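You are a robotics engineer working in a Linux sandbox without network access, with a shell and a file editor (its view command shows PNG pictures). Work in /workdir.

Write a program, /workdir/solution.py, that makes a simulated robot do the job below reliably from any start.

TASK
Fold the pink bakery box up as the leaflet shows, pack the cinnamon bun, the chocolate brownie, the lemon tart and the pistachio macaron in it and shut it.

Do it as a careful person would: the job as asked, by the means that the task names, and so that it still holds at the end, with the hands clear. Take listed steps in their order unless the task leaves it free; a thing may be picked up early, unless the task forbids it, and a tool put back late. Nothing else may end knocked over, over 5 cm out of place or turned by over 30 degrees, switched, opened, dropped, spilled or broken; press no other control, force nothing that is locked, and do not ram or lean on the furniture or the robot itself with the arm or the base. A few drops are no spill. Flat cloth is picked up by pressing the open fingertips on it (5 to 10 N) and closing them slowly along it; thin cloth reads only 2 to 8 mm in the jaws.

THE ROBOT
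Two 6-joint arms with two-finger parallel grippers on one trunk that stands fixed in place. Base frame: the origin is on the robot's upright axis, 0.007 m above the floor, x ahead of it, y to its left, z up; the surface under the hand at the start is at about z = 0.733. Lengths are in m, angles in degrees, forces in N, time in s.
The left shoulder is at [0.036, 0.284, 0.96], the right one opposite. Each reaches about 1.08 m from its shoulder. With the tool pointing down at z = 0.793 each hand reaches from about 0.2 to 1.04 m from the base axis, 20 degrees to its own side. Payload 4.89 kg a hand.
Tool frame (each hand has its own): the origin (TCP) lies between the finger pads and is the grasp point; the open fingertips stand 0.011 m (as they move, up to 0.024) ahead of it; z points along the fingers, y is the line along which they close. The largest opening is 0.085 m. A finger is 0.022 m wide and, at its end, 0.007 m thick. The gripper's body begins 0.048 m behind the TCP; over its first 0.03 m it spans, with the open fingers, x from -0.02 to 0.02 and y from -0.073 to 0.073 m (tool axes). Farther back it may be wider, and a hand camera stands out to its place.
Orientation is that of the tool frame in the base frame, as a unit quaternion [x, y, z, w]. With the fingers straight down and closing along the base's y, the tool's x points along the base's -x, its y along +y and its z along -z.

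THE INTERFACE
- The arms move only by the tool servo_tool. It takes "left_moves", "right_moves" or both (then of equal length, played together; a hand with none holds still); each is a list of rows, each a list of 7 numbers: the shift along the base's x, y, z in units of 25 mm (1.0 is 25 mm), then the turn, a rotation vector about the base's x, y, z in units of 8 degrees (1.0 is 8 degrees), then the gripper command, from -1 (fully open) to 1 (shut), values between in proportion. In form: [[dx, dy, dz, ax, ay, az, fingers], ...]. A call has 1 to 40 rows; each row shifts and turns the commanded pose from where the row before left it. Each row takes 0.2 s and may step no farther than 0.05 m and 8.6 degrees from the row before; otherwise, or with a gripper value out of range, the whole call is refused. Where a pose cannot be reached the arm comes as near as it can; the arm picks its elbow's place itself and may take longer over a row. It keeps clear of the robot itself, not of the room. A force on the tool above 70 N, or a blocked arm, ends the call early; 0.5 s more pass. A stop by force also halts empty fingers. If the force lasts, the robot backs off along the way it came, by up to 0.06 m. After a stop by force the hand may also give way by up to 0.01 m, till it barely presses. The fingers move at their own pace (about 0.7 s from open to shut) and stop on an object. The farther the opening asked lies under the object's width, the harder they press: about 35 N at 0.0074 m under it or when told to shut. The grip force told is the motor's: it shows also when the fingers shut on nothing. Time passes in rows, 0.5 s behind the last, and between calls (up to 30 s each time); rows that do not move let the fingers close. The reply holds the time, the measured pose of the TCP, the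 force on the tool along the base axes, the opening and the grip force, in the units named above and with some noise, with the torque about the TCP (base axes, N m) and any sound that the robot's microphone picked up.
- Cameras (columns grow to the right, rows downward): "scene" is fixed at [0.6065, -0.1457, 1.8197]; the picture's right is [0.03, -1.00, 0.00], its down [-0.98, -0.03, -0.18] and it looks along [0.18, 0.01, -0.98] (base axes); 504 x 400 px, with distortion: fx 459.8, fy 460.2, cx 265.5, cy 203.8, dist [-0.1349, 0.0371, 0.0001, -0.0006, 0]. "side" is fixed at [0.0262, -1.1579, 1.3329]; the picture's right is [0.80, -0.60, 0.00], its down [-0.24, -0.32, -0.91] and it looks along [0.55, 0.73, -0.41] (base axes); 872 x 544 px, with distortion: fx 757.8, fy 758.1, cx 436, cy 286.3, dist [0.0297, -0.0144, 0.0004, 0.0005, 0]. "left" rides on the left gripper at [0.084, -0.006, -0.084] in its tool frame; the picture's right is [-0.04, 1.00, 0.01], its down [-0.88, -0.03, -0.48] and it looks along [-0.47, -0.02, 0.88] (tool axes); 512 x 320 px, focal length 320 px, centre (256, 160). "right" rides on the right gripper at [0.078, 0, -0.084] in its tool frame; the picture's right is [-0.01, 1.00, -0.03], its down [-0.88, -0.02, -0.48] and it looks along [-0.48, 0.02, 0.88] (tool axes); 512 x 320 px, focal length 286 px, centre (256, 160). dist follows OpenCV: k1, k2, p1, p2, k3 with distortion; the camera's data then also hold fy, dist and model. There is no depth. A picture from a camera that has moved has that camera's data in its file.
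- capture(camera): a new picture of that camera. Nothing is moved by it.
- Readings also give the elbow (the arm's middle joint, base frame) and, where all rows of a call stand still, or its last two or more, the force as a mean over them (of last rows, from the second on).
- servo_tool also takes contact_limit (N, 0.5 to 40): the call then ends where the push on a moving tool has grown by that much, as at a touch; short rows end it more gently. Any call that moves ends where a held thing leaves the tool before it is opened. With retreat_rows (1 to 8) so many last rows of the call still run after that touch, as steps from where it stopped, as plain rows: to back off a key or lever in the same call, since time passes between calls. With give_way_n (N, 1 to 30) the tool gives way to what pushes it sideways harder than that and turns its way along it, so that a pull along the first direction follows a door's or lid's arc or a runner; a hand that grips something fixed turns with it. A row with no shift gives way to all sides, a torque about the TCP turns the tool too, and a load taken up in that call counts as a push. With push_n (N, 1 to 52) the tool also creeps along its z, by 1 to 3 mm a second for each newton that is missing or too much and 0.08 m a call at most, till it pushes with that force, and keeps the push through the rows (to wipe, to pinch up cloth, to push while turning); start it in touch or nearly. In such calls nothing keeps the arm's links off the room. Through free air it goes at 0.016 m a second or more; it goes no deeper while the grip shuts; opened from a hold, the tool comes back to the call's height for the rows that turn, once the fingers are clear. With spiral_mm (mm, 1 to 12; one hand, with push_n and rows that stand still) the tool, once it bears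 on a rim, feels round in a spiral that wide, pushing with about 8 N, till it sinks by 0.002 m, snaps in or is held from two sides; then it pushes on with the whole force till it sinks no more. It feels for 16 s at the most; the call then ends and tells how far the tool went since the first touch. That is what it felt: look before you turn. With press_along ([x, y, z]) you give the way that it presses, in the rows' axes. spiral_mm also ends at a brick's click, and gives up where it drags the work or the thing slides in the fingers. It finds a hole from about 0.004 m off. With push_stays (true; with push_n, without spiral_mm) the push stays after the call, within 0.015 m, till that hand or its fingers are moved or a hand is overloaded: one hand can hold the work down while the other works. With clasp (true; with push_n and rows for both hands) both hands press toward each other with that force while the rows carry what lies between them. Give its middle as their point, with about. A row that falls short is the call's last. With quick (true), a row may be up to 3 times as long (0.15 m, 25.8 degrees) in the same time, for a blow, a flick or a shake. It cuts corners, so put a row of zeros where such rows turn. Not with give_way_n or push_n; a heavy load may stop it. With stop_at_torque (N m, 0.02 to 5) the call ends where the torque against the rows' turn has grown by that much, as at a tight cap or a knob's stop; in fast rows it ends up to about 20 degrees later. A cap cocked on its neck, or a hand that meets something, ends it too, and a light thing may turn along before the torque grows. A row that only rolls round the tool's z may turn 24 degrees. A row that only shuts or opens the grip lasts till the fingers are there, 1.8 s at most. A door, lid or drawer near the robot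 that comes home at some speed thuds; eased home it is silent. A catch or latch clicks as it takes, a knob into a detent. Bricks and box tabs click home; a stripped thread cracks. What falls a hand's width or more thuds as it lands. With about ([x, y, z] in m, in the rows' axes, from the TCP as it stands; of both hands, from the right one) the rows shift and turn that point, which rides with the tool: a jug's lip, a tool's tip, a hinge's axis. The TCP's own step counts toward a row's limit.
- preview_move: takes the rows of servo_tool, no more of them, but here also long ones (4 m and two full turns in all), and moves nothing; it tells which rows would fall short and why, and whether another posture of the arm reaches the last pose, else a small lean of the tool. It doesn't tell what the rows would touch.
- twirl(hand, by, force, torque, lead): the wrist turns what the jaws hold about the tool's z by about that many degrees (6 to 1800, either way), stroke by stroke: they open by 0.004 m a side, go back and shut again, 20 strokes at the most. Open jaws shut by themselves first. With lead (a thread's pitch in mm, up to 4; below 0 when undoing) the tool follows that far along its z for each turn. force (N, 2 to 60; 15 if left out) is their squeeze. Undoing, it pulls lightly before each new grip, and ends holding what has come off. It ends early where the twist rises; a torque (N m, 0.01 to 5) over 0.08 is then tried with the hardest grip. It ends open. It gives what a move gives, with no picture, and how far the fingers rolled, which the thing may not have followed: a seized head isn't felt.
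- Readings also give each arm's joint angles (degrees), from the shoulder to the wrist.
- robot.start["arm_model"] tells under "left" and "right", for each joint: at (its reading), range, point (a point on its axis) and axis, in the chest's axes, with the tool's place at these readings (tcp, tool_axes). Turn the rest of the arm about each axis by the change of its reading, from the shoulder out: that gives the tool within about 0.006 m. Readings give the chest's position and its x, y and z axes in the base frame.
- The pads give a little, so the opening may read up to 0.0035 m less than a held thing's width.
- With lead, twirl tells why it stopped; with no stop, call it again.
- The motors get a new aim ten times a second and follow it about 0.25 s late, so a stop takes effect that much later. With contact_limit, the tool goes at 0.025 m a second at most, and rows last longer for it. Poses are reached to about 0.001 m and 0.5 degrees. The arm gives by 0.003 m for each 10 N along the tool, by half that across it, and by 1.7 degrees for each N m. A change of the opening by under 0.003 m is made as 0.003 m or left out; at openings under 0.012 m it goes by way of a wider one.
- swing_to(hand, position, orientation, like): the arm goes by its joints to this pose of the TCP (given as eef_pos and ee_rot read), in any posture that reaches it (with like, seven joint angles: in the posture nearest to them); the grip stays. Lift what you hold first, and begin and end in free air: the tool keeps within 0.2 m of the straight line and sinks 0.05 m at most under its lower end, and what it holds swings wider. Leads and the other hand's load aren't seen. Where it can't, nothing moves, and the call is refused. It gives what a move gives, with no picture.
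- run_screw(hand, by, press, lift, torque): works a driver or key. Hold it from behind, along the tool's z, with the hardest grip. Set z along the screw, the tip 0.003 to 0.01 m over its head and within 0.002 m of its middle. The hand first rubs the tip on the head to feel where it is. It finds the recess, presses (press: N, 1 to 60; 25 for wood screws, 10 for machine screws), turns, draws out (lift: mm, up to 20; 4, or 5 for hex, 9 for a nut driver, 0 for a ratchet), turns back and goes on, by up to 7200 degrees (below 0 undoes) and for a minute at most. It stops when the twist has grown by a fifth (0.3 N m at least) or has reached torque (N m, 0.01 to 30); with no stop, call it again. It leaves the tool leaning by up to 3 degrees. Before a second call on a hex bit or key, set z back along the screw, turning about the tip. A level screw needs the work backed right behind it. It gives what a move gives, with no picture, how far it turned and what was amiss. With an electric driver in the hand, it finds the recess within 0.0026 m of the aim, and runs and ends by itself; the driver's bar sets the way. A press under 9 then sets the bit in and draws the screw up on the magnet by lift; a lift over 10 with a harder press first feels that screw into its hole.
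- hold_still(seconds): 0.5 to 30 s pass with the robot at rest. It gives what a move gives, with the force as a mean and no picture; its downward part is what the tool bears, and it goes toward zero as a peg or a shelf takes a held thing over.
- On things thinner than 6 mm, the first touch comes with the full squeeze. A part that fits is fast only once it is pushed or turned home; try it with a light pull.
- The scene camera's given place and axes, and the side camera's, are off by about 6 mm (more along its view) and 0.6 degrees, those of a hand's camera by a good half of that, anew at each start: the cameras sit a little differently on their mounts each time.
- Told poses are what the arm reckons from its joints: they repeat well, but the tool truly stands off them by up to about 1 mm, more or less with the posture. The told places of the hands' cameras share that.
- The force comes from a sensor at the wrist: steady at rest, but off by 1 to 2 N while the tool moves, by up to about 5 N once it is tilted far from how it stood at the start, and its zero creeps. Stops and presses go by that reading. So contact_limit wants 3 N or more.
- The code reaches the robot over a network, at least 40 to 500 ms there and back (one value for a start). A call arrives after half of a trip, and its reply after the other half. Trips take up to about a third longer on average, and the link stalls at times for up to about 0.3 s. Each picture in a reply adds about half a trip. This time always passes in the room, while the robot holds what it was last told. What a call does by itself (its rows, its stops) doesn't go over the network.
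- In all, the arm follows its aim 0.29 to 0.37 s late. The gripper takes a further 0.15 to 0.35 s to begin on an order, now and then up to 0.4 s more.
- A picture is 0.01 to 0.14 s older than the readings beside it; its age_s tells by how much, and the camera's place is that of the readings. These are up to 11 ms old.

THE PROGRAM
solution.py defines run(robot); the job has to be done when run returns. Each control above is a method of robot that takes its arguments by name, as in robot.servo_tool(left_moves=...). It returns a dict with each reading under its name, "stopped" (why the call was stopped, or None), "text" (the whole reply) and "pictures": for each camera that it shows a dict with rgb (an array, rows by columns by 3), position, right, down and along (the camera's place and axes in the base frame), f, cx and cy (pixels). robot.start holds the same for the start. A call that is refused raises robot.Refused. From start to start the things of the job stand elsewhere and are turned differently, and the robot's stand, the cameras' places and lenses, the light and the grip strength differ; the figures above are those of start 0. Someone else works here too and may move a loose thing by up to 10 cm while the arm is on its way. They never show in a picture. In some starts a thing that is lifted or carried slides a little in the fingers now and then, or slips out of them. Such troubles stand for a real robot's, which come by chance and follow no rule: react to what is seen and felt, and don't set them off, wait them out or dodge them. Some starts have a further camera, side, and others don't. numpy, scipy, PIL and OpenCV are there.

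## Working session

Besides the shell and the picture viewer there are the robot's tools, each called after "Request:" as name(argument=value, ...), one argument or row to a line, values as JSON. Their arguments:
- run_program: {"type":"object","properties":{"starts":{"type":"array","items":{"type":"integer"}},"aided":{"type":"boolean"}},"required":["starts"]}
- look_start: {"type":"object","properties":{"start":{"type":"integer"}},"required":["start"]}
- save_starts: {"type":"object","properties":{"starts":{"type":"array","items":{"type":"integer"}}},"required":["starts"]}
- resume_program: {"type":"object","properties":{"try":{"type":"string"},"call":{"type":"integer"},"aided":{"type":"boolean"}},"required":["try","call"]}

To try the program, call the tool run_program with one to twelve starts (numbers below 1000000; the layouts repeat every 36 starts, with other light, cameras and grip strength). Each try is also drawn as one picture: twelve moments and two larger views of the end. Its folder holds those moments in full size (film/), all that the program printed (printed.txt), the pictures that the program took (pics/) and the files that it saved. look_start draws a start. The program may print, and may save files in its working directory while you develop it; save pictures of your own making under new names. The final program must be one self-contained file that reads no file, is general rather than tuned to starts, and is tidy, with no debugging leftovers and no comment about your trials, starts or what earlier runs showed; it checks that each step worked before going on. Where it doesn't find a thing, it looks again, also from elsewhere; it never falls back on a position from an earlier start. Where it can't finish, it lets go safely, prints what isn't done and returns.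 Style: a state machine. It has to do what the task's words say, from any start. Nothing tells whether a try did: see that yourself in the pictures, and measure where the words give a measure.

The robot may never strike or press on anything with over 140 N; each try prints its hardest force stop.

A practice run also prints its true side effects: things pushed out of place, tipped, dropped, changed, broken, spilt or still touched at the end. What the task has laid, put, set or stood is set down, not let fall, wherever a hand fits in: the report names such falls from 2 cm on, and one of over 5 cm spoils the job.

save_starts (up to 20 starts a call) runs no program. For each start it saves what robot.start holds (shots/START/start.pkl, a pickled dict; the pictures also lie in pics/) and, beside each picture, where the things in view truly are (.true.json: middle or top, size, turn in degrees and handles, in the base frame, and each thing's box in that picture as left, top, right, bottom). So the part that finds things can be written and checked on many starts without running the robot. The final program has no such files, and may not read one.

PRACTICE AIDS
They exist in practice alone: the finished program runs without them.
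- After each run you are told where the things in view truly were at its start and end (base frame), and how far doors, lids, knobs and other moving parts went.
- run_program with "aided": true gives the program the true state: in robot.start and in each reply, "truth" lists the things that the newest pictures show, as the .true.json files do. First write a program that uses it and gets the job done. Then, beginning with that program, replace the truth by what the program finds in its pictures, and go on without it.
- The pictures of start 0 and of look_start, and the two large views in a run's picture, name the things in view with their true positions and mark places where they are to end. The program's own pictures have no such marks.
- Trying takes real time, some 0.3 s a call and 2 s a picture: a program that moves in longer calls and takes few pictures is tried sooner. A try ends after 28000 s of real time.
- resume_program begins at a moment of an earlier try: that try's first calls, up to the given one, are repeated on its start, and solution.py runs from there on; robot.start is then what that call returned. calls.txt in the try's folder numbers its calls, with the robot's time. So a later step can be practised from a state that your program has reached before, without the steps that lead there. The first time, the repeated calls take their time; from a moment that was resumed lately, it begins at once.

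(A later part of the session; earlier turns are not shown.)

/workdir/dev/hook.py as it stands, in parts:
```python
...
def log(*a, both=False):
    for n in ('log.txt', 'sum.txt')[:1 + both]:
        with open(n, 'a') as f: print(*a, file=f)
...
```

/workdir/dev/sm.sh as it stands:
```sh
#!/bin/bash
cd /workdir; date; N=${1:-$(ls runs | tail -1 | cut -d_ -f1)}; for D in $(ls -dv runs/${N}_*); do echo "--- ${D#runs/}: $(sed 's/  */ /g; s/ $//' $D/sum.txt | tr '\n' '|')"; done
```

Request:
run_program(
  starts=[24,13,5,2],
  aided=true,
)

```text
start 24: the program ran to its end; ended at 326 s after 134 calls; force stops 0; side effects: bakebox is still touched; picture: runs/037_start24/film.png
truly, at the start (base frame, m): pink bakery box middle [0.782, -0.394, 0.736], turned 171.0 degrees; cinnamon bun middle [0.796, -0.068, 0.76], turned -71.0 degrees; pink bakery box inside top [0.781, -0.395, 0.737], turned 171.0 degrees; chocolate brownie middle [0.719, -0.12, 0.759], turned 82.0 degrees; lemon tart middle [0.827, -0.127, 0.756], turned 94.0 degrees; pistachio macaron middle [0.929, -0.094, 0.759], turned -114.0 degrees; pink bakery box right back ear middle [0.651, -0.491, 0.736], turned to 0.0 degrees (shut 90.0, open 0.0); pink bakery box right side middle [0.67, -0.375, 0.736], turned to 0.0 degrees (shut 90.0, open 0.0); walnut serving board middle [0.817, -0.103, 0.74], turned -92.0 degrees; pink bakery box right lid wing middle [0.642, -0.609, 0.736], turned to 0.0 degrees (shut 90.0, open 0.0); pink bakery box right front ear middle [0.689, -0.259, 0.736], turned to -0.0 degrees (shut 90.0, open 0.0); pink bakery box back wall middle [0.763, -0.51, 0.736], turned to -0.0 degrees (shut 90.0, open 0.0); pink bakery box lid middle [0.744, -0.622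, 0.736], turned to 0.0 degrees (shut 90.0, open 0.0); pink bakery box inner wall middle [0.81, -0.218, 0.736], turned to -0.0 degrees (shut 90.0, open 0.0); pink bakery box front wall middle [0.801, -0.277, 0.736], turned to -0.0 degrees (shut 90.0, open 0.0); pink bakery box wall top middle [0.806, -0.247, 0.736], turned to -0.0 degrees (shut 90.0, open 0.0)
truly, at the end (base frame, m): pink bakery box middle [0.702, -0.408, 0.736], turned 170.0 degrees; cinnamon bun middle [0.796, -0.068, 0.76], turned -71.0 degrees; pink bakery box inside top [0.702, -0.409, 0.737], turned 170.0 degrees; chocolate brownie middle [0.719, -0.12, 0.759], turned 82.0 degrees; lemon tart middle [0.827, -0.127, 0.756], turned 94.0 degrees; pistachio macaron middle [0.929, -0.094, 0.759], turned -114.0 degrees; pink bakery box left back ear middle [0.746, -0.507, 0.766], turned to 86.8 degrees (shut 90.0, open 0.0); pink bakery box back wall middle [0.681, -0.524, 0.736], turned to 0.0 degrees (shut 90.0, open 0.0); pink bakery box right back ear middle [0.624, -0.485, 0.767], turned to 87.0 degrees (shut 90.0, open 0.0); pink bakery box inner wall middle [0.731, -0.244, 0.773], turned to 2.9 degrees (shut 90.0, open 0.0); pink bakery box left side middle [0.791, -0.423, 0.762], turned to 82.3 degrees (shut 90.0, open 0.0); pink bakery box right side middle [0.612, -0.392, 0.762], turned to 79.1 degrees (shut 90.0, open 0.0); pink bakery box wall top middle [0.727, -0.265, 0.752], turned to 28.1 degrees (shut 90.0, open 0.0); pink bakery box front wall middle [0.722, -0.292, 0.743], turned to 15.1 degrees (shut 90.0, open 0.0); pink bakery box right front ear middle [0.656, -0.307, 0.767], turned to 84.8 degrees (shut 90.0, open 0.0); pink bakery box left front ear middle [0.778, -0.328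, 0.766], turned to 83.2 degrees (shut 90.0, open 0.0)
truly, parts that move: pink bakery box right back ear turns from 90 (shut) to 0 (open) degrees: 0 at the start, 0 to 158.4 on the way, 87 at the end; pink bakery box right side turns from 90 (shut) to 0 (open) degrees: 0 at the start, 0 to 132.4 on the way, 79.1 at the end; pink bakery box right lid wing turns from 90 (shut) to 0 (open) degrees: 0 at the start, 0 to 0 on the way, 0 at the end; pink bakery box right front ear turns from 90 (shut) to 0 (open) degrees: -0 at the start, -0.1 to 154.9 on the way, 84.8 at the end; pink bakery box back wall turns from 90 (shut) to 0 (open) degrees: -0 at the start, -1.1 to 0.1 on the way, 0 at the end; pink bakery box lid turns from 90 (shut) to 0 (open) degrees: 0 at the start, -0.1 to 0.1 on the way, -0.1 at the end; pink bakery box inner wall turns from 90 (shut) to 0 (open) degrees: -0 at the start, -1.6 to 13.1 on the way, 2.9 at the end; pink bakery box front wall turns from 90 (shut) to 0 (open) degrees: -0 at the start, -0 to 39.1 on the way, 15.1 at the end

start 13: the program ran to its end; ended at 422 s after 193 calls; force stops 0; side effects: bakebox front is still touched; bakebox inner is still touched; picture: runs/037_start13/film.png
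truly, at the start (base frame, m): pink bakery box middle [0.8, -0.003, 0.741], turned -164.0 degrees; cinnamon bun middle [0.725, 0.315, 0.763], turned 109.0 degrees; pink bakery box inside top [0.801, -0.005, 0.742], turned -164.0 degrees; chocolate brownie middle [0.699, 0.246, 0.762], turned 65.0 degrees; lemon tart middle [0.815, 0.265, 0.762], turned -66.0 degrees; pistachio macaron middle [0.872, 0.332, 0.764], turned -106.0 degrees; pink bakery box right back ear middle [0.725, -0.148, 0.741], turned to 0.0 degrees (shut 90.0, open 0.0); pink bakery box right side middle [0.691, -0.035, 0.741], turned to 0.0 degrees (shut 90.0, open 0.0); pink bakery box right lid wing middle [0.767, -0.258, 0.741], turned to 0.0 degrees (shut 90.0, open 0.0); pink bakery box back wall middle [0.833, -0.117, 0.741], turned to -0.0 degrees (shut 90.0, open 0.0); pink bakery box right front ear middle [0.659, 0.078, 0.741], turned to -0.0 degrees (shut 90.0, open 0.0); pink bakery box lid middle [0.865, -0.225, 0.741], turned to 0.0 degrees (shut 90.0, open 0.0); pink bakery box front wall middle [0.767, 0.11, 0.741], turned to -0.0 degrees (shut 90.0, open 0.0); walnut serving board middle [0.781, 0.292, 0.745], turned -71.0 degrees; pink bakery box wall top middle [0.758, 0.139, 0.741], turned to -0.0 degrees (shut 90.0, open 0.0); pink bakery box left back ear middle [0.942, -0.084, 0.741], turned to 0.0 degrees (shut 90.0, open 0.0)
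truly, at the end (base frame, m): pink bakery box middle [0.779, 0.015, 0.741], turned 169.0 degrees; cinnamon bun middle [0.725, 0.315, 0.763], turned 109.0 degrees; pink bakery box inside top [0.778, 0.014, 0.742], turned 169.0 degrees; chocolate brownie middle [0.699, 0.246, 0.762], turned 65.0 degrees; lemon tart middle [0.815, 0.265, 0.762], turned -66.0 degrees; pistachio macaron middle [0.872, 0.332, 0.764], turned -106.0 degrees; pink bakery box inner wall middle [0.795, 0.099, 0.769], turned to 100.0 degrees (shut 90.0, open 0.0); pink bakery box front wall middle [0.796, 0.105, 0.767], turned to 89.6 degrees (shut 90.0, open 0.0); pink bakery box wall top middle [0.795, 0.102, 0.794], turned to 80.4 degrees (shut 90.0, open 0.0); pink bakery box right front ear middle [0.739, 0.113, 0.768], turned to 89.6 degrees (shut 90.0, open 0.0); pink bakery box left front ear middle [0.852, 0.091, 0.767], turned to 89.6 degrees (shut 90.0, open 0.0); pink bakery box right side middle [0.693, 0.032, 0.768], turned to 88.8 degrees (shut 90.0, open 0.0); pink bakery box left side middle [0.864, -0.001, 0.767], turned to 89.6 degrees (shut 90.0, open 0.0); pink bakery box right back ear middle [0.704, -0.065, 0.768], turned to 80.9 degrees (shut 90.0, open 0.0); walnut serving board middle [0.781, 0.292, 0.745], turned -71.0 degrees; pink bakery box left back ear middle [0.818, -0.086, 0.767], turned to 82.7 degrees (shut 90.0, open 0.0)
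truly, parts that move: pink bakery box right back ear turns from 90 (shut) to 0 (open) degrees: 0 at the start, 0 to 158.2 on the way, 80.9 at the end; pink bakery box right side turns from 90 (shut) to 0 (open) degrees: 0 at the start, 0 to 133.1 on the way, 88.8 at the end; pink bakery box right lid wing turns from 90 (shut) to 0 (open) degrees: 0 at the start, 0 to 0 on the way, 0 at the end; pink bakery box back wall turns from 90 (shut) to 0 (open) degrees: -0 at the start, -0.8 to 2.1 on the way, -0.1 at the end; pink bakery box right front ear turns from 90 (shut) to 0 (open) degrees: -0 at the start, -0 to 153.8 on the way, 89.6 at the end; pink bakery box lid turns from 90 (shut) to 0 (open) degrees: 0 at the start, -1.5 to 9.5 on the way, 9.5 at the end; pink bakery box front wall turns from 90 (shut) to 0 (open) degrees: -0 at the start, -0 to 90 on the way, 89.6 at the end; pink bakery box wall top turns from 90 (shut) to 0 (open) degrees: -0 at the start, -1.6 to 97.6 on the way, 80.4 at the end

start 5: the program ran to its end; ended at 72 s after 49 calls; force stops 0; side effects: none; picture: runs/037_start5/film.png
truly, at the start (base frame, m): pink bakery box middle [0.773, -0.283, 0.749], turned 170.0 degrees; cinnamon bun middle [0.734, 0.072, 0.774], turned 88.0 degrees; pink bakery box inside top [0.772, -0.285, 0.751], turned 170.0 degrees; chocolate brownie middle [0.815, 0.092, 0.772], turned -44.0 degrees; lemon tart middle [0.883, 0.049, 0.77], turned 157.0 degrees; pistachio macaron middle [0.951, 0.074, 0.773], turned -67.0 degrees; pink bakery box right side middle [0.661, -0.263, 0.749], turned to 0.0 degrees (shut 90.0, open 0.0); pink bakery box right front ear middle [0.683, -0.147, 0.749], turned to -0.0 degrees (shut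 90.0, open 0.0); pink bakery box right back ear middle [0.64, -0.379, 0.749], turned to 0.0 degrees (shut 90.0, open 0.0); pink bakery box front wall middle [0.794, -0.167, 0.749], turned to -0.0 degrees (shut 90.0, open 0.0); pink bakery box back wall middle [0.752, -0.4, 0.749], turned to -0.0 degrees (shut 90.0, open 0.0); pink bakery box wall top middle [0.799, -0.138, 0.749], turned to -0.0 degrees (shut 90.0, open 0.0); pink bakery box right lid wing middle [0.63, -0.496, 0.749], turned to 0.0 degrees (shut 90.0, open 0.0); pink bakery box inner wall middle [0.804, -0.109, 0.749], turned to -0.0 degrees (shut 90.0, open 0.0); pink bakery box lid middle [0.731, -0.511, 0.749], turned to 0.0 degrees (shut 90.0, open 0.0); pink bakery box left side middle [0.884, -0.304, 0.749], turned to 0.0 degrees (shut 90.0, open 0.0)
truly, at the end (base frame, m): pink bakery box middle [0.754, -0.287, 0.749], turned 171.0 degrees; cinnamon bun middle [0.734, 0.072, 0.774], turned 88.0 degrees; pink bakery box inside top [0.754, -0.288, 0.751], turned 171.0 degrees; chocolate brownie middle [0.815, 0.092, 0.772], turned -44.0 degrees; lemon tart middle [0.883, 0.049, 0.77], turned 157.0 degrees; pistachio macaron middle [0.951, 0.074, 0.773], turned -67.0 degrees; pink bakery box front wall middle [0.773, -0.17, 0.749], turned to 0.1 degrees (shut 90.0, open 0.0); pink bakery box wall top middle [0.778, -0.141, 0.749], turned to -0.0 degrees (shut 90.0, open 0.0); pink bakery box back wall middle [0.735, -0.404, 0.749], turned to 0.0 degrees (shut 90.0, open 0.0); pink bakery box inner wall middle [0.783, -0.111, 0.749], turned to -0.0 degrees (shut 90.0, open 0.0); pink bakery box lid middle [0.717, -0.515, 0.749], turned to -0.0 degrees (shut 90.0, open 0.0); pink bakery box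 right back ear middle [0.624, -0.385, 0.749], turned to 0.0 degrees (shut 90.0, open 0.0); pink bakery box right front ear middle [0.661, -0.153, 0.749], turned to 0.0 degrees (shut 90.0, open 0.0); pink bakery box right lid wing middle [0.615, -0.502, 0.749], turned to 0.0 degrees (shut 90.0, open 0.0); pink bakery box left front ear middle [0.884, -0.189, 0.749], turned to 0.0 degrees (shut 90.0, open 0.0); pink bakery box right side middle [0.642, -0.269, 0.749], turned to 0.0 degrees (shut 90.0, open 0.0)
truly, parts that move: pink bakery box right side turns from 90 (shut) to 0 (open) degrees: 0 at the start, 0 to 0 on the way, 0 at the end; pink bakery box right front ear turns from 90 (shut) to 0 (open) degrees: -0 at the start, -0 to -0 on the way, 0 at the end; pink bakery box right back ear turns from 90 (shut) to 0 (open) degrees: 0 at the start, 0 to 0 on the way, 0 at the end; pink bakery box front wall turns from 90 (shut) to 0 (open) degrees: -0 at the start, -0 to 0.1 on the way, 0.1 at the end; pink bakery box back wall turns from 90 (shut) to 0 (open) degrees: -0 at the start, -0 to -0 on the way, 0 at the end; pink bakery box wall top turns from 90 (shut) to 0 (open) degrees: -0 at the start, -0 to -0 on the way, -0 at the end; pink bakery box right lid wing turns from 90 (shut) to 0 (open) degrees: 0 at the start, 0 to 0 on the way, 0 at the end; pink bakery box inner wall turns from 90 (shut) to 0 (open) degrees: -0 at the start, -0 to -0 on the way, -0 at the end

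start 2: the program ran to its end; ended at 97 s after 49 calls; force stops 0; side effects: none; picture: runs/037_start2/film.png
truly, at the start (base frame, m): pink bakery box middle [0.803, -0.132, 0.732], turned -157.0 degrees; cinnamon bun middle [0.731, 0.122, 0.755], turned 11.0 degrees; pink bakery box inside top [0.804, -0.133, 0.733], turned -157.0 degrees; chocolate brownie middle [0.799, 0.188, 0.754], turned 69.0 degrees; lemon tart middle [0.864, 0.175, 0.753], turned -107.0 degrees; pistachio macaron middle [0.938, 0.202, 0.754], turned -80.0 degrees; pink bakery box right front ear middle [0.653, -0.068, 0.732], turned to -0.0 degrees (shut 90.0, open 0.0); pink bakery box right side middle [0.699, -0.176, 0.732], turned to 0.0 degrees (shut 90.0, open 0.0); pink bakery box right back ear middle [0.745, -0.284, 0.732], turned to 0.0 degrees (shut 90.0, open 0.0); walnut serving board middle [0.832, 0.181, 0.736], turned -78.0 degrees; pink bakery box inner wall middle [0.734, 0.032, 0.732], turned to -0.0 degrees (shut 90.0, open 0.0); pink bakery box front wall middle [0.757, -0.023, 0.732], turned to -0.0 degrees (shut 90.0, open 0.0); pink bakery box wall top middle [0.745, 0.005, 0.732], turned to -0.0 degrees (shut 90.0, open 0.0); pink bakery box back wall middle [0.85, -0.24, 0.732], turned to -0.0 degrees (shut 90.0, open 0.0); pink bakery box right lid wing middle [0.801, -0.388, 0.732], turned to 0.0 degrees (shut 90.0, open 0.0)
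truly, at the end (base frame, m): pink bakery box middle [0.773, -0.164, 0.732], turned -158.0 degrees; cinnamon bun middle [0.731, 0.122, 0.755], turned 11.0 degrees; pink bakery box inside top [0.773, -0.165, 0.733], turned -158.0 degrees; chocolate brownie middle [0.799, 0.188, 0.754], turned 69.0 degrees; lemon tart middle [0.864, 0.175, 0.753], turned -107.0 degrees; pistachio macaron middle [0.938, 0.202, 0.754], turned -80.0 degrees; pink bakery box front wall middle [0.729, -0.054, 0.732], turned to 0.1 degrees (shut 90.0, open 0.0); pink bakery box wall top middle [0.718, -0.026, 0.732], turned to 0.0 degrees (shut 90.0, open 0.0); pink bakery box back wall middle [0.816, -0.274, 0.732], turned to 0.0 degrees (shut 90.0, open 0.0); pink bakery box inner wall middle [0.707, 0.001, 0.732], turned to -0.0 degrees (shut 90.0, open 0.0); pink bakery box lid middle [0.857, -0.379, 0.732], turned to -0.0 degrees (shut 90.0, open 0.0); pink bakery box right back ear middle [0.711, -0.315, 0.732], turned to 0.1 degrees (shut 90.0, open 0.0); pink bakery box right lid wing middle [0.763, -0.42, 0.732], turned to 0.0 degrees (shut 90.0, open 0.0); pink bakery box right front ear middle [0.624, -0.096, 0.732], turned to 0.0 degrees (shut 90.0, open 0.0); pink bakery box left front ear middle [0.835, -0.013, 0.732], turned to 0.0 degrees (shut 90.0, open 0.0); pink bakery box right side middle [0.667, -0.205, 0.732], turned to 0.0 degrees (shut 90.0, open 0.0)
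truly, parts that move: pink bakery box right front ear turns from 90 (shut) to 0 (open) degrees: -0 at the start, -0 to -0 on the way, 0 at the end; pink bakery box right side turns from 90 (shut) to 0 (open) degrees: 0 at the start, 0 to 0 on the way, 0 at the end; pink bakery box right back ear turns from 90 (shut) to 0 (open) degrees: 0 at the start, 0 to 0.1 on the way, 0.1 at the end; pink bakery box inner wall turns from 90 (shut) to 0 (open) degrees: -0 at the start, -0 to -0 on the way, -0 at the end; pink bakery box front wall turns from 90 (shut) to 0 (open) degrees: -0 at the start, -0 to 0.2 on the way, 0.1 at the end; pink bakery box wall top turns from 90 (shut) to 0 (open) degrees: -0 at the start, -0 to -0 on the way, 0 at the end; pink bakery box back wall turns from 90 (shut) to 0 (open) degrees: -0 at the start, -0 to -0 on the way, 0 at the end; pink bakery box right lid wing turns from 90 (shut) to 0 (open) degrees: 0 at the start, 0 to 0 on the way, 0 at the end
```

```bash
/workdir/dev/sm.sh
```

```text
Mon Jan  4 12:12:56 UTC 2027
--- 037_start2: find_blank#0 [0,-3,-9 0 0]| FAILED the blank has not come to its place|place_blank#5 [0,-1,2 1 0]|
--- 037_start5: find_blank#0 [-10,-9,18 1 0]| FAILED the blank has not come to its place|place_blank#5 [1,-1,1 1 0]|
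--- 037_start13: find_blank#0 [2,1,5 0 0]|place_blank#5 [1,-1,1 0 0]|raise_side-1#49 [2,-2,1 0 0] RS79|raise_side+1#74 [0,-2,1 -1 0] LS81|turn_ear+1-1#96 LBE87 LS75|turn_ear-1-1#102 RBE86 RS74|turn_ear+1+1#108 [-5,-4,1 -2 0] LS82 LFE84|turn_ear-1+1#121 [-4,-4,1 -2 0] RS80 RFE84|raise_front#134 [-3,-5,1 -1 0] FW32 WT3|roll_front#152 [-4,0,1 -1 0] RBE81 RS89 RFE90 FW90 WT80 LBE82 LS91 IW100 LFE90|place_tray#179 [2,-2,0 0 0]|raise_back+245#184 [-3,0,0 0 0] LID10|
--- 037_start24: find_blank#0 [2,-1,16 0 0]|place_blank#5 [1,-1,0 0 0]|raise_side-1#29 [3,-1,0 0 0] RS79|raise_side+1#56 [1,-2,0 0 0] LS82|turn_ear+1-1#78 [1,-3,0 0 0] LBE87 LS75|turn_ear-1-1#84 RBE87 RS73|turn_ear+1+1#90 [-3,-3,0 -1 0] LS82 LFE83|turn_ear-1+1#103 [-2,-4,0 -1 0] RS79 RFE85|raise_front#116 [-2,-5,0 -1 0] IW3 FW15 WT28|
```

```bash
cd /workdir; cat > dev/st.sh <<'E'
#!/bin/bash
# st.sh run state...: the log of these states
R=$1; shift; for S in "$@"; do awk -v s="== $S" '/^==/{on=($0==s)} on' /workdir/runs/$R/log.txt | sed 's/  */ /g; s/ $//; s/^\(#[0-9]*\) [0-9]*s/\1/' | grep -v '^#[0-9]* \(scene\|left\|right\)$' | tr '\n' ';'; echo; done
E
chmod +x dev/st.sh; dev/st.sh 037_start2 place_blank | cut -c1-1500; dev/st.sh 037_start24 place_blank turn_ear+1+1 raise_front; dev/st.sh 037_start13 raise_front roll_front place_tray raise_back+245
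```

```text
== place_blank;#6 R(-60,-90,210) F(0,0,0) g85/0 [0,-3,-9 0 0];#8 R(-21,-70,150) F(0,-1,0) g85/0; locate 7.5 share 0.94 [-1,0,-2 0 0] s(1.0,-1.9,-6.3,0.1,-0.2,0.0) r(-2.3,-1.1,1.5,-0.3,-0.2,-0.1);#10 R(-20,-69,20) F(0,0,0) g0/28 [-1,0,-2 0 0];#11 R(-20,-70,2) F(0,0,1) g0/28 STOP; locate 0.3 share 0.94 [-1,-1,0 0 0] s(1.0,-2.0,-8.4,0.1,-0.2,0.0) r(-2.6,-0.3,-0.6,-0.3,-0.2,-0.1);#12 R(-20,-70,4) F(-4,1,17) g0/28 [-1,-1,0 0 0];#13 R(-61,-90,4) F(8,-2,15) g0/29 [-26,-13,0 0 0];#14 R(-65,-89,20) F(0,0,-1) g0/29 [-28,-12,0 0 0];#15 scene [-11,7,0 14 0]; locate 56.1 share 0.84 [0,0,0 0 0];#16 R(-19,-70,4) F(-5,1,18) g0/29 [0,0,0 0 0];#17 R(-34,-80,4) F(5,-6,15) g0/30 [-7,-5,0 0 0];#18 R(-37,-77,19) F(0,0,0) g0/29 [-9,-4,0 0 0];#19 scene [-13,6,0 14 0]; locate 56.0 share 0.83 [0,-1,0 0 0];#20 R(-19,-69,4) F(-5,1,18) g0/29 [0,-1,0 0 0];#21 R(-25,-78,3) F(2,-9,17) g0/28 [-2,-4,0 -1 0];#22 R(-28,-74,19) F(0,0,0) g0/28 [-2,-3,0 -1 0];#23 scene [-13,4,0 13 0]; locate 55.3 share 0.82 [0,-1,0 -1 0];#24 R(-19,-70,4) F(-5,1,18) g0/28 [0,-1,0 -1 0];#25 R(-22,-76,4) F(1,-9,17) g0/29 [0,-4,0 -1 0];#26 R(-25,-71,19) F(0,0,0) g0/28 [-1,-2,0 -1 0];#27 scene [-13,4,0 13 0]; locate 54.7 share 0.83 [0,-1,0 0 0];#28 R(-20,-70,3) F(-5,1,20) g0/29 [0,-1,0 0 0];#29 R(-21,-75,4) F(1,-9,17) g0/28 [0,-3,0 0 0];#30 R(-23,-71,19) F(0,0,-1) g0/28 [0,-1,0 0 0];#31 scene [-13,4,0 13 0]; locate 54.1 share 0.80 [0,0,0 0 0];#32 R(-19,-70,4) F(-5,1,20) g0/29 [0,0,0 0 0];#33 R(-21,-75,4) F(1,-9,17) g0/29 [0,-2,0 0 0];#
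== place_blank;#6 R(-60,-90,210) F(-1,0,1) g85/0 [2,-1,16 0 0];#8 R(-20,-70,150) F(0,1,1) g85/0; locate 17.3 share 0.87 [1,-2,-1 0 0] s(2.7,-1.5,15.7,-0.3,-0.1,0.3) r(-1.0,0.7,-2.4,-0.1,0.2,0.1);#10 R(-20,-69,20) F(1,0,0) g0/33 [1,-2,-1 0 0];#11 R(-20,-69,3) F(0,1,2) g0/31 STOP; locate 0.2 share 0.88 [1,-2,0 0 0] s(2.5,-1.6,14.5,-0.3,-0.1,0.3) r(-1.6,1.3,-3.6,-0.1,0.3,0.1);#12 R(-20,-70,4) F(-3,1,19) g0/31 [1,-2,0 0 0];#13 R(-96,-96,4) F(8,1,17) g0/31 [-58,-22,0 0 0];#14 R(-101,-95,20) F(1,0,0) g0/33 [-60,-22,0 0 0];#15 scene [0,-4,0 0 0]; locate 4.5 share 0.90 [2,-2,0 0 0];#16 R(-20,-71,3) F(-4,1,21) g0/31 [2,-2,0 0 0];#17 R(-35,-75,4) F(8,0,18) g0/31 [-9,-4,0 0 0];#18 R(-39,-75,19) F(0,0,0) g0/34 [-11,-4,0 0 0];#19 scene [3,-1,0 0 0]; locate 2.6 share 0.89 [2,-1,0 0 0];#20 R(-26,-72,100) F(0,0,0) g0/33 [2,-1,0 0 0];#21 R(-40,-76,170) F(0,1,0) g85/0;#23 R(-40,-161,169) F(0,1,1) g85/0;#25 L(-70,130,169) F(-1,0,0) g85/0;#27 L(-20,110,170) F(0,1,0) g85/0; locate 2.0 share 0.84 [1,-1,0 0 0] s(1.1,1.4,13.8,-0.2,-0.1,-0.1) l(0.2,1.2,11.9,0.2,0.3,0.2) r(-0.4,0.4,-4.7,-0.1,0.3,-0.2);place_blank#5 [1,-1,0 0 0];
== turn_ear+1+1;#91 L(2,78,89) F(0,0,-1) g0/33 [1,-2,0 0 0];#92 L(-60,186,100) F(0,0,0) g0/33;#93 L(-60,185,12) F(-1,0,0) g0/33;#94 L(-60,185,5) F(-3,4,28) g0/31;#95 R(127,120,88) F(0,0,1) g0/33;#96 R(127,121,17) F(0,1,1) g0/33;#97 R(62,57,17) F(0,1,1) g0/34 LFE152;#98 R(58,120,88) F(0,1,0) g0/33 LFE83;#101 R(125,1,41) F(0,0,1) g0/32;#102 R(100,0,40) F(1,1,1) g0/32 STOP [-3,-3,0 -1 0] LS90;#103 R(122,1,95) F(0,1,1) g0/33 LS82;turn_ear+1+1#90 [-3,-3,0 -1 0] LS82 LFE83;
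== raise_front;#117 L(0,145,92) F(-1,0,-1) g85/0;#118 L(0,144,16) F(-1,0,0) g85/0;#119 L(0,144,9) F(0,1,1) g85/0 STOP;#120 L(0,167,14) F(-1,0,-1) g85/0;#121 L(0,163,7) F(-1,2,3) g85/0;#122 L(0,156,7) F(0,2,2) g85/1 STOP;#123 L(0,155,7) F(-3,8,5) g85/0;#124 L(0,132,63) F(-1,0,-1) g85/0 IW-2 WT2;#125 L(0,168,57) F(-1,0,0) g85/0;#126 L(1,163,7) F(-2,3,4) g85/0;#127 L(1,155,7) F(0,1,2) g85/0 STOP;#128 L(1,155,7) F(-1,8,5) g85/0;#129 L(-1,103,91) F(-1,0,0) g85/0;#130 L(-1,168,84) F(-1,0,0) g85/0;#131 L(-1,67,96) F(0,3,1) g85/1 [-2,-5,0 -1 0] IW13 FW39 WT59;#132 L(-1,165,128) F(-1,1,-1) g85/0 IW3 FW15 WT28;raise_front#116 [-2,-5,0 -1 0] IW3 FW15 WT28;
== raise_front;#135 L(0,145,93) F(0,-1,0) g85/0;#136 L(0,145,16) F(0,0,0) g85/0;#137 L(0,145,10) F(-1,0,2) g85/0 STOP;#138 L(1,167,15) F(0,0,1) g85/0;#139 L(0,162,7) F(0,0,2) g85/0;#140 L(0,155,7) F(-1,1,2) g85/0 STOP;#141 L(0,155,7) F(-1,9,3) g85/0 [-3,-4,1 -2 0];#142 L(0,134,66) F(-2,5,3) g85/1 [-3,-5,1 -2 0] FW19 WT15 IW14;#143 L(0,167,61) F(0,0,0) g85/0 FW3 WT-2 IW-1;#144 L(0,163,7) F(0,2,4) g85/0;#145 L(0,155,7) F(0,1,3) g85/1 STOP [-3,-5,1 -1 0];#146 L(0,155,7) F(-2,10,5) g85/0;#147 L(0,104,94) F(-1,2,2) g85/0 FW46 WT13 IW11;#148 L(0,167,86) F(0,0,0) g85/0 FW18 WT2 IW0;#149 L(0,67,98) F(0,1,0) g85/0 FW71 WT9 IW6 LFE85;#150 L(0,165,129) F(0,0,1) g85/0 FW32 WT3 IW1 LFE84;raise_front#134 [-3,-5,1 -1 0] FW32 WT3;
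== roll_front;#153 R(-2,-47,101) F(1,-2,-1) g0/31;#154 R(1,-93,100) F(1,-1,0) g80/0;#155 R(2,-93,42) F(3,-2,9) g64/1 RS88 FW30 LS92 LFE88;#156 L(1,222,48) F(-1,0,0) g0/32 [-4,-5,1 -1 0];#157 L(0,107,104) F(-1,1,0) g0/32 [-4,-5,4 -1 2] BW2 RFE89 FW78 WT7 IW5;#158 L(0,59,32) F(0,-8,8) g0/32 [-4,-5,1 -2 0] RS90 BW0 FW90 WT98 IW61 LFE90;#159 [-4,-4,1 -2 0];#160 L(0,90,125) F(0,-1,1) g0/32 FW50 WT57 IW35;#161 L(0,104,37) F(0,0,1) g85/0;#162 L(0,58,65) F(0,2,2) g85/1 FW84;#163 L(0,71,56) F(0,0,0) g53/1 [-4,-7,1 -2 0] RBE88 FW80;#164 L(0,70,48) F(1,0,1) g50/0 WT70 IW39;#165 L(0,71,41) F(0,-1,4) g48/1 WT72 IW47;#166 L(0,70,36) F(2,-4,6) g44/3 FW82 WT61 IW68;#167 L(0,75,27) F(0,-4,2) g38/2 [-4,-5,1 -2 0] RBE86 RS92 FW86 WT65 IW77;#168 L(0,78,22) F(-1,-3,3) g29/1 [-5,-3,1 -2 0] FW88 WT78 LBE85 IW75;#169 L(0,82,19) F(1,-4,3) g20/2 [-5,-2,1 -2 0] RBE83 WT85 IW80;#170 L(0,86,19) F(1,-6,6) g17/25 [-5,0,1 -2 0] RBE81 WT77 LBE82 IW92;#171 L(0,89,19) F(0,1,7) g11/21 [-6,1,1 -2 0] FW90 WT70 IW109;#172 R(0,-92,108) F(1,-1,0) g62/0 [-4,0,1 -1 0] RS88 WT72;#173 R(64,95,65) F(2,-3,3) g0/33 IW107;#174 R(64,94,65) F(-1,-4,9) g0/33;#175 R(64,94,65) F(-3,-4,15) g0/33 WT78 IW102;#176 R(64,94,64) F(-4,-3,21) g0/33 heard: click, click WT80 IW100;#177 R(19,-41,139) F(2,-4,0) g0/30;roll_front#152 [-4,0,1 -1 0] RBE81 RS89 RFE90 FW90 WT80 LBE82 LS91 IW100 LFE90;
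== place_tray;#180 R(0,-261,200) F(1,-2,0) g0/30;#181 L(106,136,18) F(-1,-1,2) g10/29 [65,58,1 -27 0];#182 R(0,-260,170) F(1,-1,0) g85/0 [-1,0,0 0 0]; locate 4.4 share 0.78 [2,-2,0 0 0];place_tray#179 [2,-2,0 0 0];
== raise_back+245;#185 R(0,-435,169) F(4,-1,1) g0/34 [1,-4,0 0 0];#186 L(-1,96,18) F(0,0,0) g10/30 [-2,9,41 0 26];#187 R(0,-340,65) F(4,-2,1) g0/35 [-2,9,40 0 26] LID-2;#188 L(0,88,18) F(0,0,1) g10/30 [-3,0,1 0 1] LID10;#189 R(0,-39,233) F(3,-2,0) g0/35 [-3,0,0 0 0] LS90;#190;#191 R(0,-290,262) F(4,-2,0) g0/34 [-2,0,0 0 0];#192 right [-3,0,0 0 0];raise_back+245#184 [-3,0,0 0 0] LID10;
```

```bash
cd /workdir; ls; wc -l src/*.py dev/*.py dev/*.sh; cat src/a_geo.py src/c_arms.py
```

```text
dev
pics
runs
shots
solution.py
src
start0
v
   117 src/a_geo.py
   149 src/b_see.py
   166 src/c_arms.py
   113 src/d_plan.py
   365 src/f_job.py
    51 dev/dry.py
    71 dev/dry2.py
     0 dev/dryhook.py
    22 dev/e1.py
    39 dev/e10.py
    51 dev/e11.py
    33 dev/e12.py
    42 dev/e13.py
    32 dev/e14.py
    12 dev/e15.py
    57 dev/e16.py
    60 dev/e17.py
    27 dev/e18.py
    19 dev/e19.py
    29 dev/e2.py
    26 dev/e20.py
    15 dev/e21.py
    21 dev/e3.py
    38 dev/e4.py
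    43 dev/e5.py
    12 dev/e6.py
    32 dev/e7.py
    23 dev/e8.py
    23 dev/e9.py
    12 dev/extra.py
    83 dev/hook.py
    47 dev/kin.py
    21 dev/lay.py
   170 dev/lib0.py
    62 dev/lib1.py
    15 dev/mont.py
    27 dev/rect.py
    16 dev/t1.py
    17 dev/t2.py
    20 dev/t3.py
   425 dev/vis.py
     3 dev/b.sh
     2 dev/lg.sh
     2 dev/sm.sh
     3 dev/st.sh
  2613 total
"""Folds the pink bakery box, packs the four pastries in it and shuts it.

Lengths are in mm and angles in degrees. Work is planned in the box's frame: its
origin lies on the table under the middle of the base, u points to the far side
wall, v to the front wall (the robot's left) and w up.
"""
from collections import namedtuple

import cv2
import numpy as np
from scipy.ndimage import map_coordinates
from scipy.optimize import least_squares
from scipy.spatial.transform import Rotation

HANDS = ('left', 'right')
U, V, W = np.eye(3)
NEAR, FAR = -1, 1
BACK, FRONT = -1, 1


class Failed(Exception):
    """A step has not worked."""


# ---------------------------------------------------------------- geometry

def sin(angle):
    return np.sin(np.radians(angle))


def cos(angle):
    return np.cos(np.radians(angle))


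def bearing(x, y):
    return np.degrees(np.arctan2(y, x))


def turn(axis, angle):
    return Rotation.from_rotvec(np.multiply(axis, angle), degrees=True)


def arc(first, second, angle):
    """The direction that lies at this angle from the first axis toward the second."""
    return cos(angle) * first + sin(angle) * second


class Frame:
    """A level frame, placed in the robot's base frame."""

    def __init__(self, origin=(0, 0, 0), yaw=0.0):
        self.origin, self.yaw, self.rotation = np.array(origin, float), yaw, turn(W, yaw)

    def to_base(self, points):
        return self.rotation.apply(points) + self.origin

    def from_base(self, points):
        return self.rotation.apply(points - self.origin, inverse=True)

    def moved(self, u=0.0, v=0.0, w=0.0, yaw=0.0):
        return Frame(self.to_base([u, v, w]), self.yaw + yaw)

    def toward(self, other, share):
        return Frame(self.origin + share * (other.origin - self.origin), self.yaw + share * (other.yaw - self.yaw))

    def distance(self, other):
        """About how far the ends of the blank move between two places."""
        return np.hypot(np.linalg.norm(other.origin - self.origin), 4 * (other.yaw - self.yaw))


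CARD = 3.0
Panel = namedtuple('Panel', 'parent hinge axis corners')


def cut_blank():
    """The panels of the flat blank, each with the hinge that joins it to its parent."""
    panels = {}

    def add(name, parent, hinge, outward, corners):
        panels[name] = Panel(parent, hinge * outward + CARD / 2 * W, np.cross(outward, W),
                             np.array([(u, v, CARD / 2) for u, v in corners]))

    def strip(name, parent, v0, v1, u0, u1):
        add(name, parent, abs(v0), np.sign(v1) * V, [(-u0, v0), (u0, v0), (u1, v1), (-u1, v1)])

    strip('base', None, -91.5, 91.5, 86.5, 86.5)
    strip('front', 'base', 91.5, 144.6, 88, 88)
    strip('top', 'front', 144.6, 151.6, 84.5, 84.5)
    strip('inner', 'top', 151.6, 202, 84.5, 81.5)
    strip('back', 'base', -91.5, -144.6, 88, 88)
    strip('lid', 'back', -144.6, -318, 83.5, 83.5)
    strip('flap', 'lid', -318, -365, 78, 66.5)
    side = [(86.5, -88.2), (140.2, -88.2), (140.2, 88.2), (86.5, 88.2)]
    ear = [(90, 88.2), (138.8, 88.2), (138.8, 128), (129, 148.2), (90, 148.2)]
    wing = [(82, 152.5), (100, 160), (110, 171), (128, 201), (128, 295), (82, 313)]
    for s in (NEAR, FAR):
        add(('side', s), 'base', 86.5, s * U, [(s * u, v) for u, v in side])
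        add(('wing', s), 'lid', 82, s * U, [(s * u, -v) for u, v in wing])
        for end in (BACK, FRONT):
            add(('ear', s, end), ('side', s), 88.2, end * V, [(s * u, end * v) for u, v in ear])
    return panels


PANELS = cut_blank()


def folded(angles):
    """The corners and the normal of each panel when the hinges stand at these angles."""
    placed, shape = {None: (Rotation.identity(), np.zeros(3))}, {}
    for name, panel in PANELS.items():
        outer, shift = placed[panel.parent]
        rotation = outer * turn(panel.axis, angles.get(name, 0))
        placed[name] = rotation, shift + outer.apply(panel.hinge) - rotation.apply(panel.hinge)
        shape[name] = rotation.apply(panel.corners) + placed[name][1], rotation.apply(W)
    return shape


# ------------------------------------------------------------------ moving

OPEN = 85.0
HALF_FINGER = 11.0
DOWN = Rotation.from_quat([0, 1, 0, 0])
Pose = namedtuple('Pose', 'position rotation gap rows', defaults=(None, None, None, 1))


def finger_length(gap):
    """How far the fingertips stand ahead of the grasp point at this opening."""
    return np.sqrt(57.15 ** 2 - (gap / 2 - 5.3) ** 2) - 32.8


def leaning(toward, angle):
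    return turn(arc(V, -U, toward), angle)


def stance(roll=0, toward=0, lean=0):
    """Fingers down, rolled (0: closing along v, camera on the near side), wrist leaning to a bearing."""
    return leaning(toward, lean) * turn(W, roll) * DOWN


def at(point, rotation, gap=0.0, rows=1, x=0.0, y=0.0):
    """The pose that brings the fingertips' end, at x and y of the tool, to a point."""
    return Pose(np.subtract(point, rotation.apply([x, y, finger_length(gap)])), rotation, gap, rows)


def shifted(pose, by, rows=1):
    return pose._replace(position=pose.position + by, rows=rows)


def posture(hand, position, axes):
    """The reach that an arm has to spare with the tool there (base frame), and its wrist's roll."""
    side = 1 if hand == 'right' else -1
    wrist = position - 242 * axes[..., 2] - (60, -420 * side, 960)
    swing = np.arctan2(wrist[..., 1], wrist[..., 0]) - side * np.arcsin(
        np.minimum(134 / np.hypot(wrist[..., 0], wrist[..., 1]), 1))
    link = np.cross(axes[..., 2], np.stack([-np.sin(swing), np.cos(swing), 0 * swing], -1))
    link /= np.linalg.norm(link, axis=-1, keepdims=True)
    roll = bearing(-np.sum(link * axes[..., 0], -1), np.sum(link * axes[..., 1], -1))
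    return 817 - np.sqrt(np.sum((wrist - 100 * link) ** 2, -1) - 134 ** 2), roll


def posture_in(frame, hand, pose):
    return posture(hand, frame.to_base(pose.position), (frame.rotation * pose.rotation).as_matrix())


def between(start, end, share):
    swing = (end.rotation * start.rotation.inv()).as_rotvec(degrees=True)
    return Pose(start.position + share * (end.position - start.position), turn(swing, share) * start.rotation,
                start.gap + share * (end.gap - start.gap))


class Arms:
    """Leads the hands through poses that are given in the frame of the work."""

    def __init__(self, robot):
        self.robot, self.reading, self.frame = robot, robot.start, Frame()
        self.aims = {hand: Pose(gap=self.gap(hand)) for hand in HANDS}
        self.pressing = dict.fromkeys(HANDS)
        self.take_aims(*HANDS)

    def take_aims(self, *hands):
        """Takes the measured poses for the commanded ones, as the robot does after a stop."""
        for hand in hands:
            self.aims[hand] = Pose(1000 * np.array(self.reading[hand + '_eef_pos']),
                                   Rotation.from_quat(self.reading[hand + '_ee_rot']), self.aims[hand].gap)

    def aim(self, hand):
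        position, rotation, gap, _ = self.aims[hand]
        return Pose(self.frame.from_base(position), self.frame.rotation.inv() * rotation, gap)

    def gap(self, hand):
        return float(np.clip(1000 * self.reading[hand + '_finger_gap'], 0, OPEN))

    def squeeze(self, hand):
        return self.reading[hand + '_finger_force']

    def force(self, hand):
        return self.frame.rotation.apply(np.array(self.reading[hand + '_wrist_force']), inverse=True)

    def tip(self, hand, x=0.0, y=0.0):
        """Where the fingertips' end is measured to be."""
        offset = Rotation.from_quat(self.reading[hand + '_ee_rot']).apply([x, y, finger_length(self.gap(hand))])
        return self.frame.from_base(1000 * np.array(self.reading[hand + '_eef_pos']) + offset)

    def track(self, hand, poses, step):
        """The commanded poses, row by row in the base frame, that lead through these poses."""
        track = [self.aims[hand]]
        for position, rotation, gap, rows in poses:
            start = track[-1]
            end = Pose(start.position if position is None else self.frame.to_base(position),
                       start.rotation if rotation is None else self.frame.rotation * rotation,
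                       start.gap if gap is None else gap)
            rows = int(np.ceil(max(rows, np.linalg.norm(end.position - start.position) / step,
                                   np.degrees((end.rotation * start.rotation.inv()).magnitude()) / 8)))
            track += [between(start, end, (i + 1) / rows) for i in range(rows)]
        return track

    def move(self, hand, *poses, step=40.0, carrying=False, **options):
        """Moves a hand through poses; tells whether a touch, or the loss of its load, ended the move."""
        track = self.track(hand, poses, step)
        while len(track) > 1:
            part = track[:41]
            rows = [[*(b.position - a.position) / 25, *(b.rotation * a.rotation.inv()).as_rotvec(degrees=True) / 8,
                     np.clip(1 - 2 * b.gap / OPEN, -1, 1)] for a, b in zip(part, part[1:])]
            self.reading = self.robot.servo_tool(**{hand + '_moves': np.array(rows).tolist()}, **options)
            self.aims[hand], track = part[-1], track[40:]
            reason = self.reading['stopped']
            if reason:
                self.take_aims(*HANDS)
                if carrying or 'contact_limit' in options:
                    return True
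                if 'force' in reason or 'block' in reason:
                    raise Failed(f'the {hand} arm was stopped: {reason}')
                track = self.rejoin(hand, part[1:], track[1:], step)
        return False

    def rejoin(self, hand, begun, rest, step):
        """What is left of a track after card that the jaws had squeezed has slid out of them."""
        here = self.aims[hand]
        passed = np.argmin([np.linalg.norm(pose.position - here.position) for pose in begun])
        self.aims[hand] = here._replace(gap=begun[passed].gap)
        return self.track(hand, [Pose(self.frame.from_base(pose.position), self.frame.rotation.inv() * pose.rotation,
                                      pose.gap) for pose in begun[passed:] + rest], step)

    def travel(self, hand, pose, *further):
        """Moves through free air, rolling the way round that the wrist allows, and checks the arrival."""
        start = self.aim(hand)
        pose = pose._replace(gap=start.gap if pose.gap is None else pose.gap)
        rolls = [posture_in(self.frame, hand, end)[1] for end in (start, pose)]
        unrolled = [end._replace(rotation=end.rotation * turn(W, -roll)) for end, roll in zip((start, pose), rolls)]
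        midway = between(*unrolled, 0.5)
        self.move(hand, midway._replace(rotation=midway.rotation * turn(W, np.mean(rolls))), pose, Pose())
        if np.linalg.norm(1000 * np.array(self.reading[hand + '_eef_pos']) - self.aims[hand].position) > 12:
            self.take_aims(hand)
            raise Failed(f'the {hand} hand fell short of its place')
        if further:
            self.move(hand, *further)

    def rise(self, hand, by):
        self.move(hand, shifted(self.aim(hand), by * W, 3))

    def wait(self, seconds):
        self.reading = self.robot.hold_still(seconds=seconds)

    def hold_down(self, hand, point, rotation, force):
        """Sets the shut fingers on the card and leaves them pressing there."""
        if self.pressing[hand] == point:
            return
        self.let_up(hand)
        spot = at(point, rotation)
        self.travel(hand, shifted(spot, 95 * W), shifted(spot, 30 * W), shifted(spot, 8 * W, 2))
        self.pressing[hand] = point
        self.move(hand, shifted(spot, -2 * W, 3), Pose(rows=3), shifted(spot, -2 * W - force / 20 * U, 2),
                  push_n=force, push_stays=True, press_along=[0, 0, -1])
        if self.force(hand)[2] < force / 2:
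            raise Failed(f'the {hand} hand found nothing to hold down')

    def let_up(self, hand, by=(0, 0, 110)):
        if self.pressing[hand]:
            self.pressing[hand] = None
            self.move(hand, shifted(self.aim(hand), by, 4), Pose(rows=2))
            self.take_aims(hand)
```

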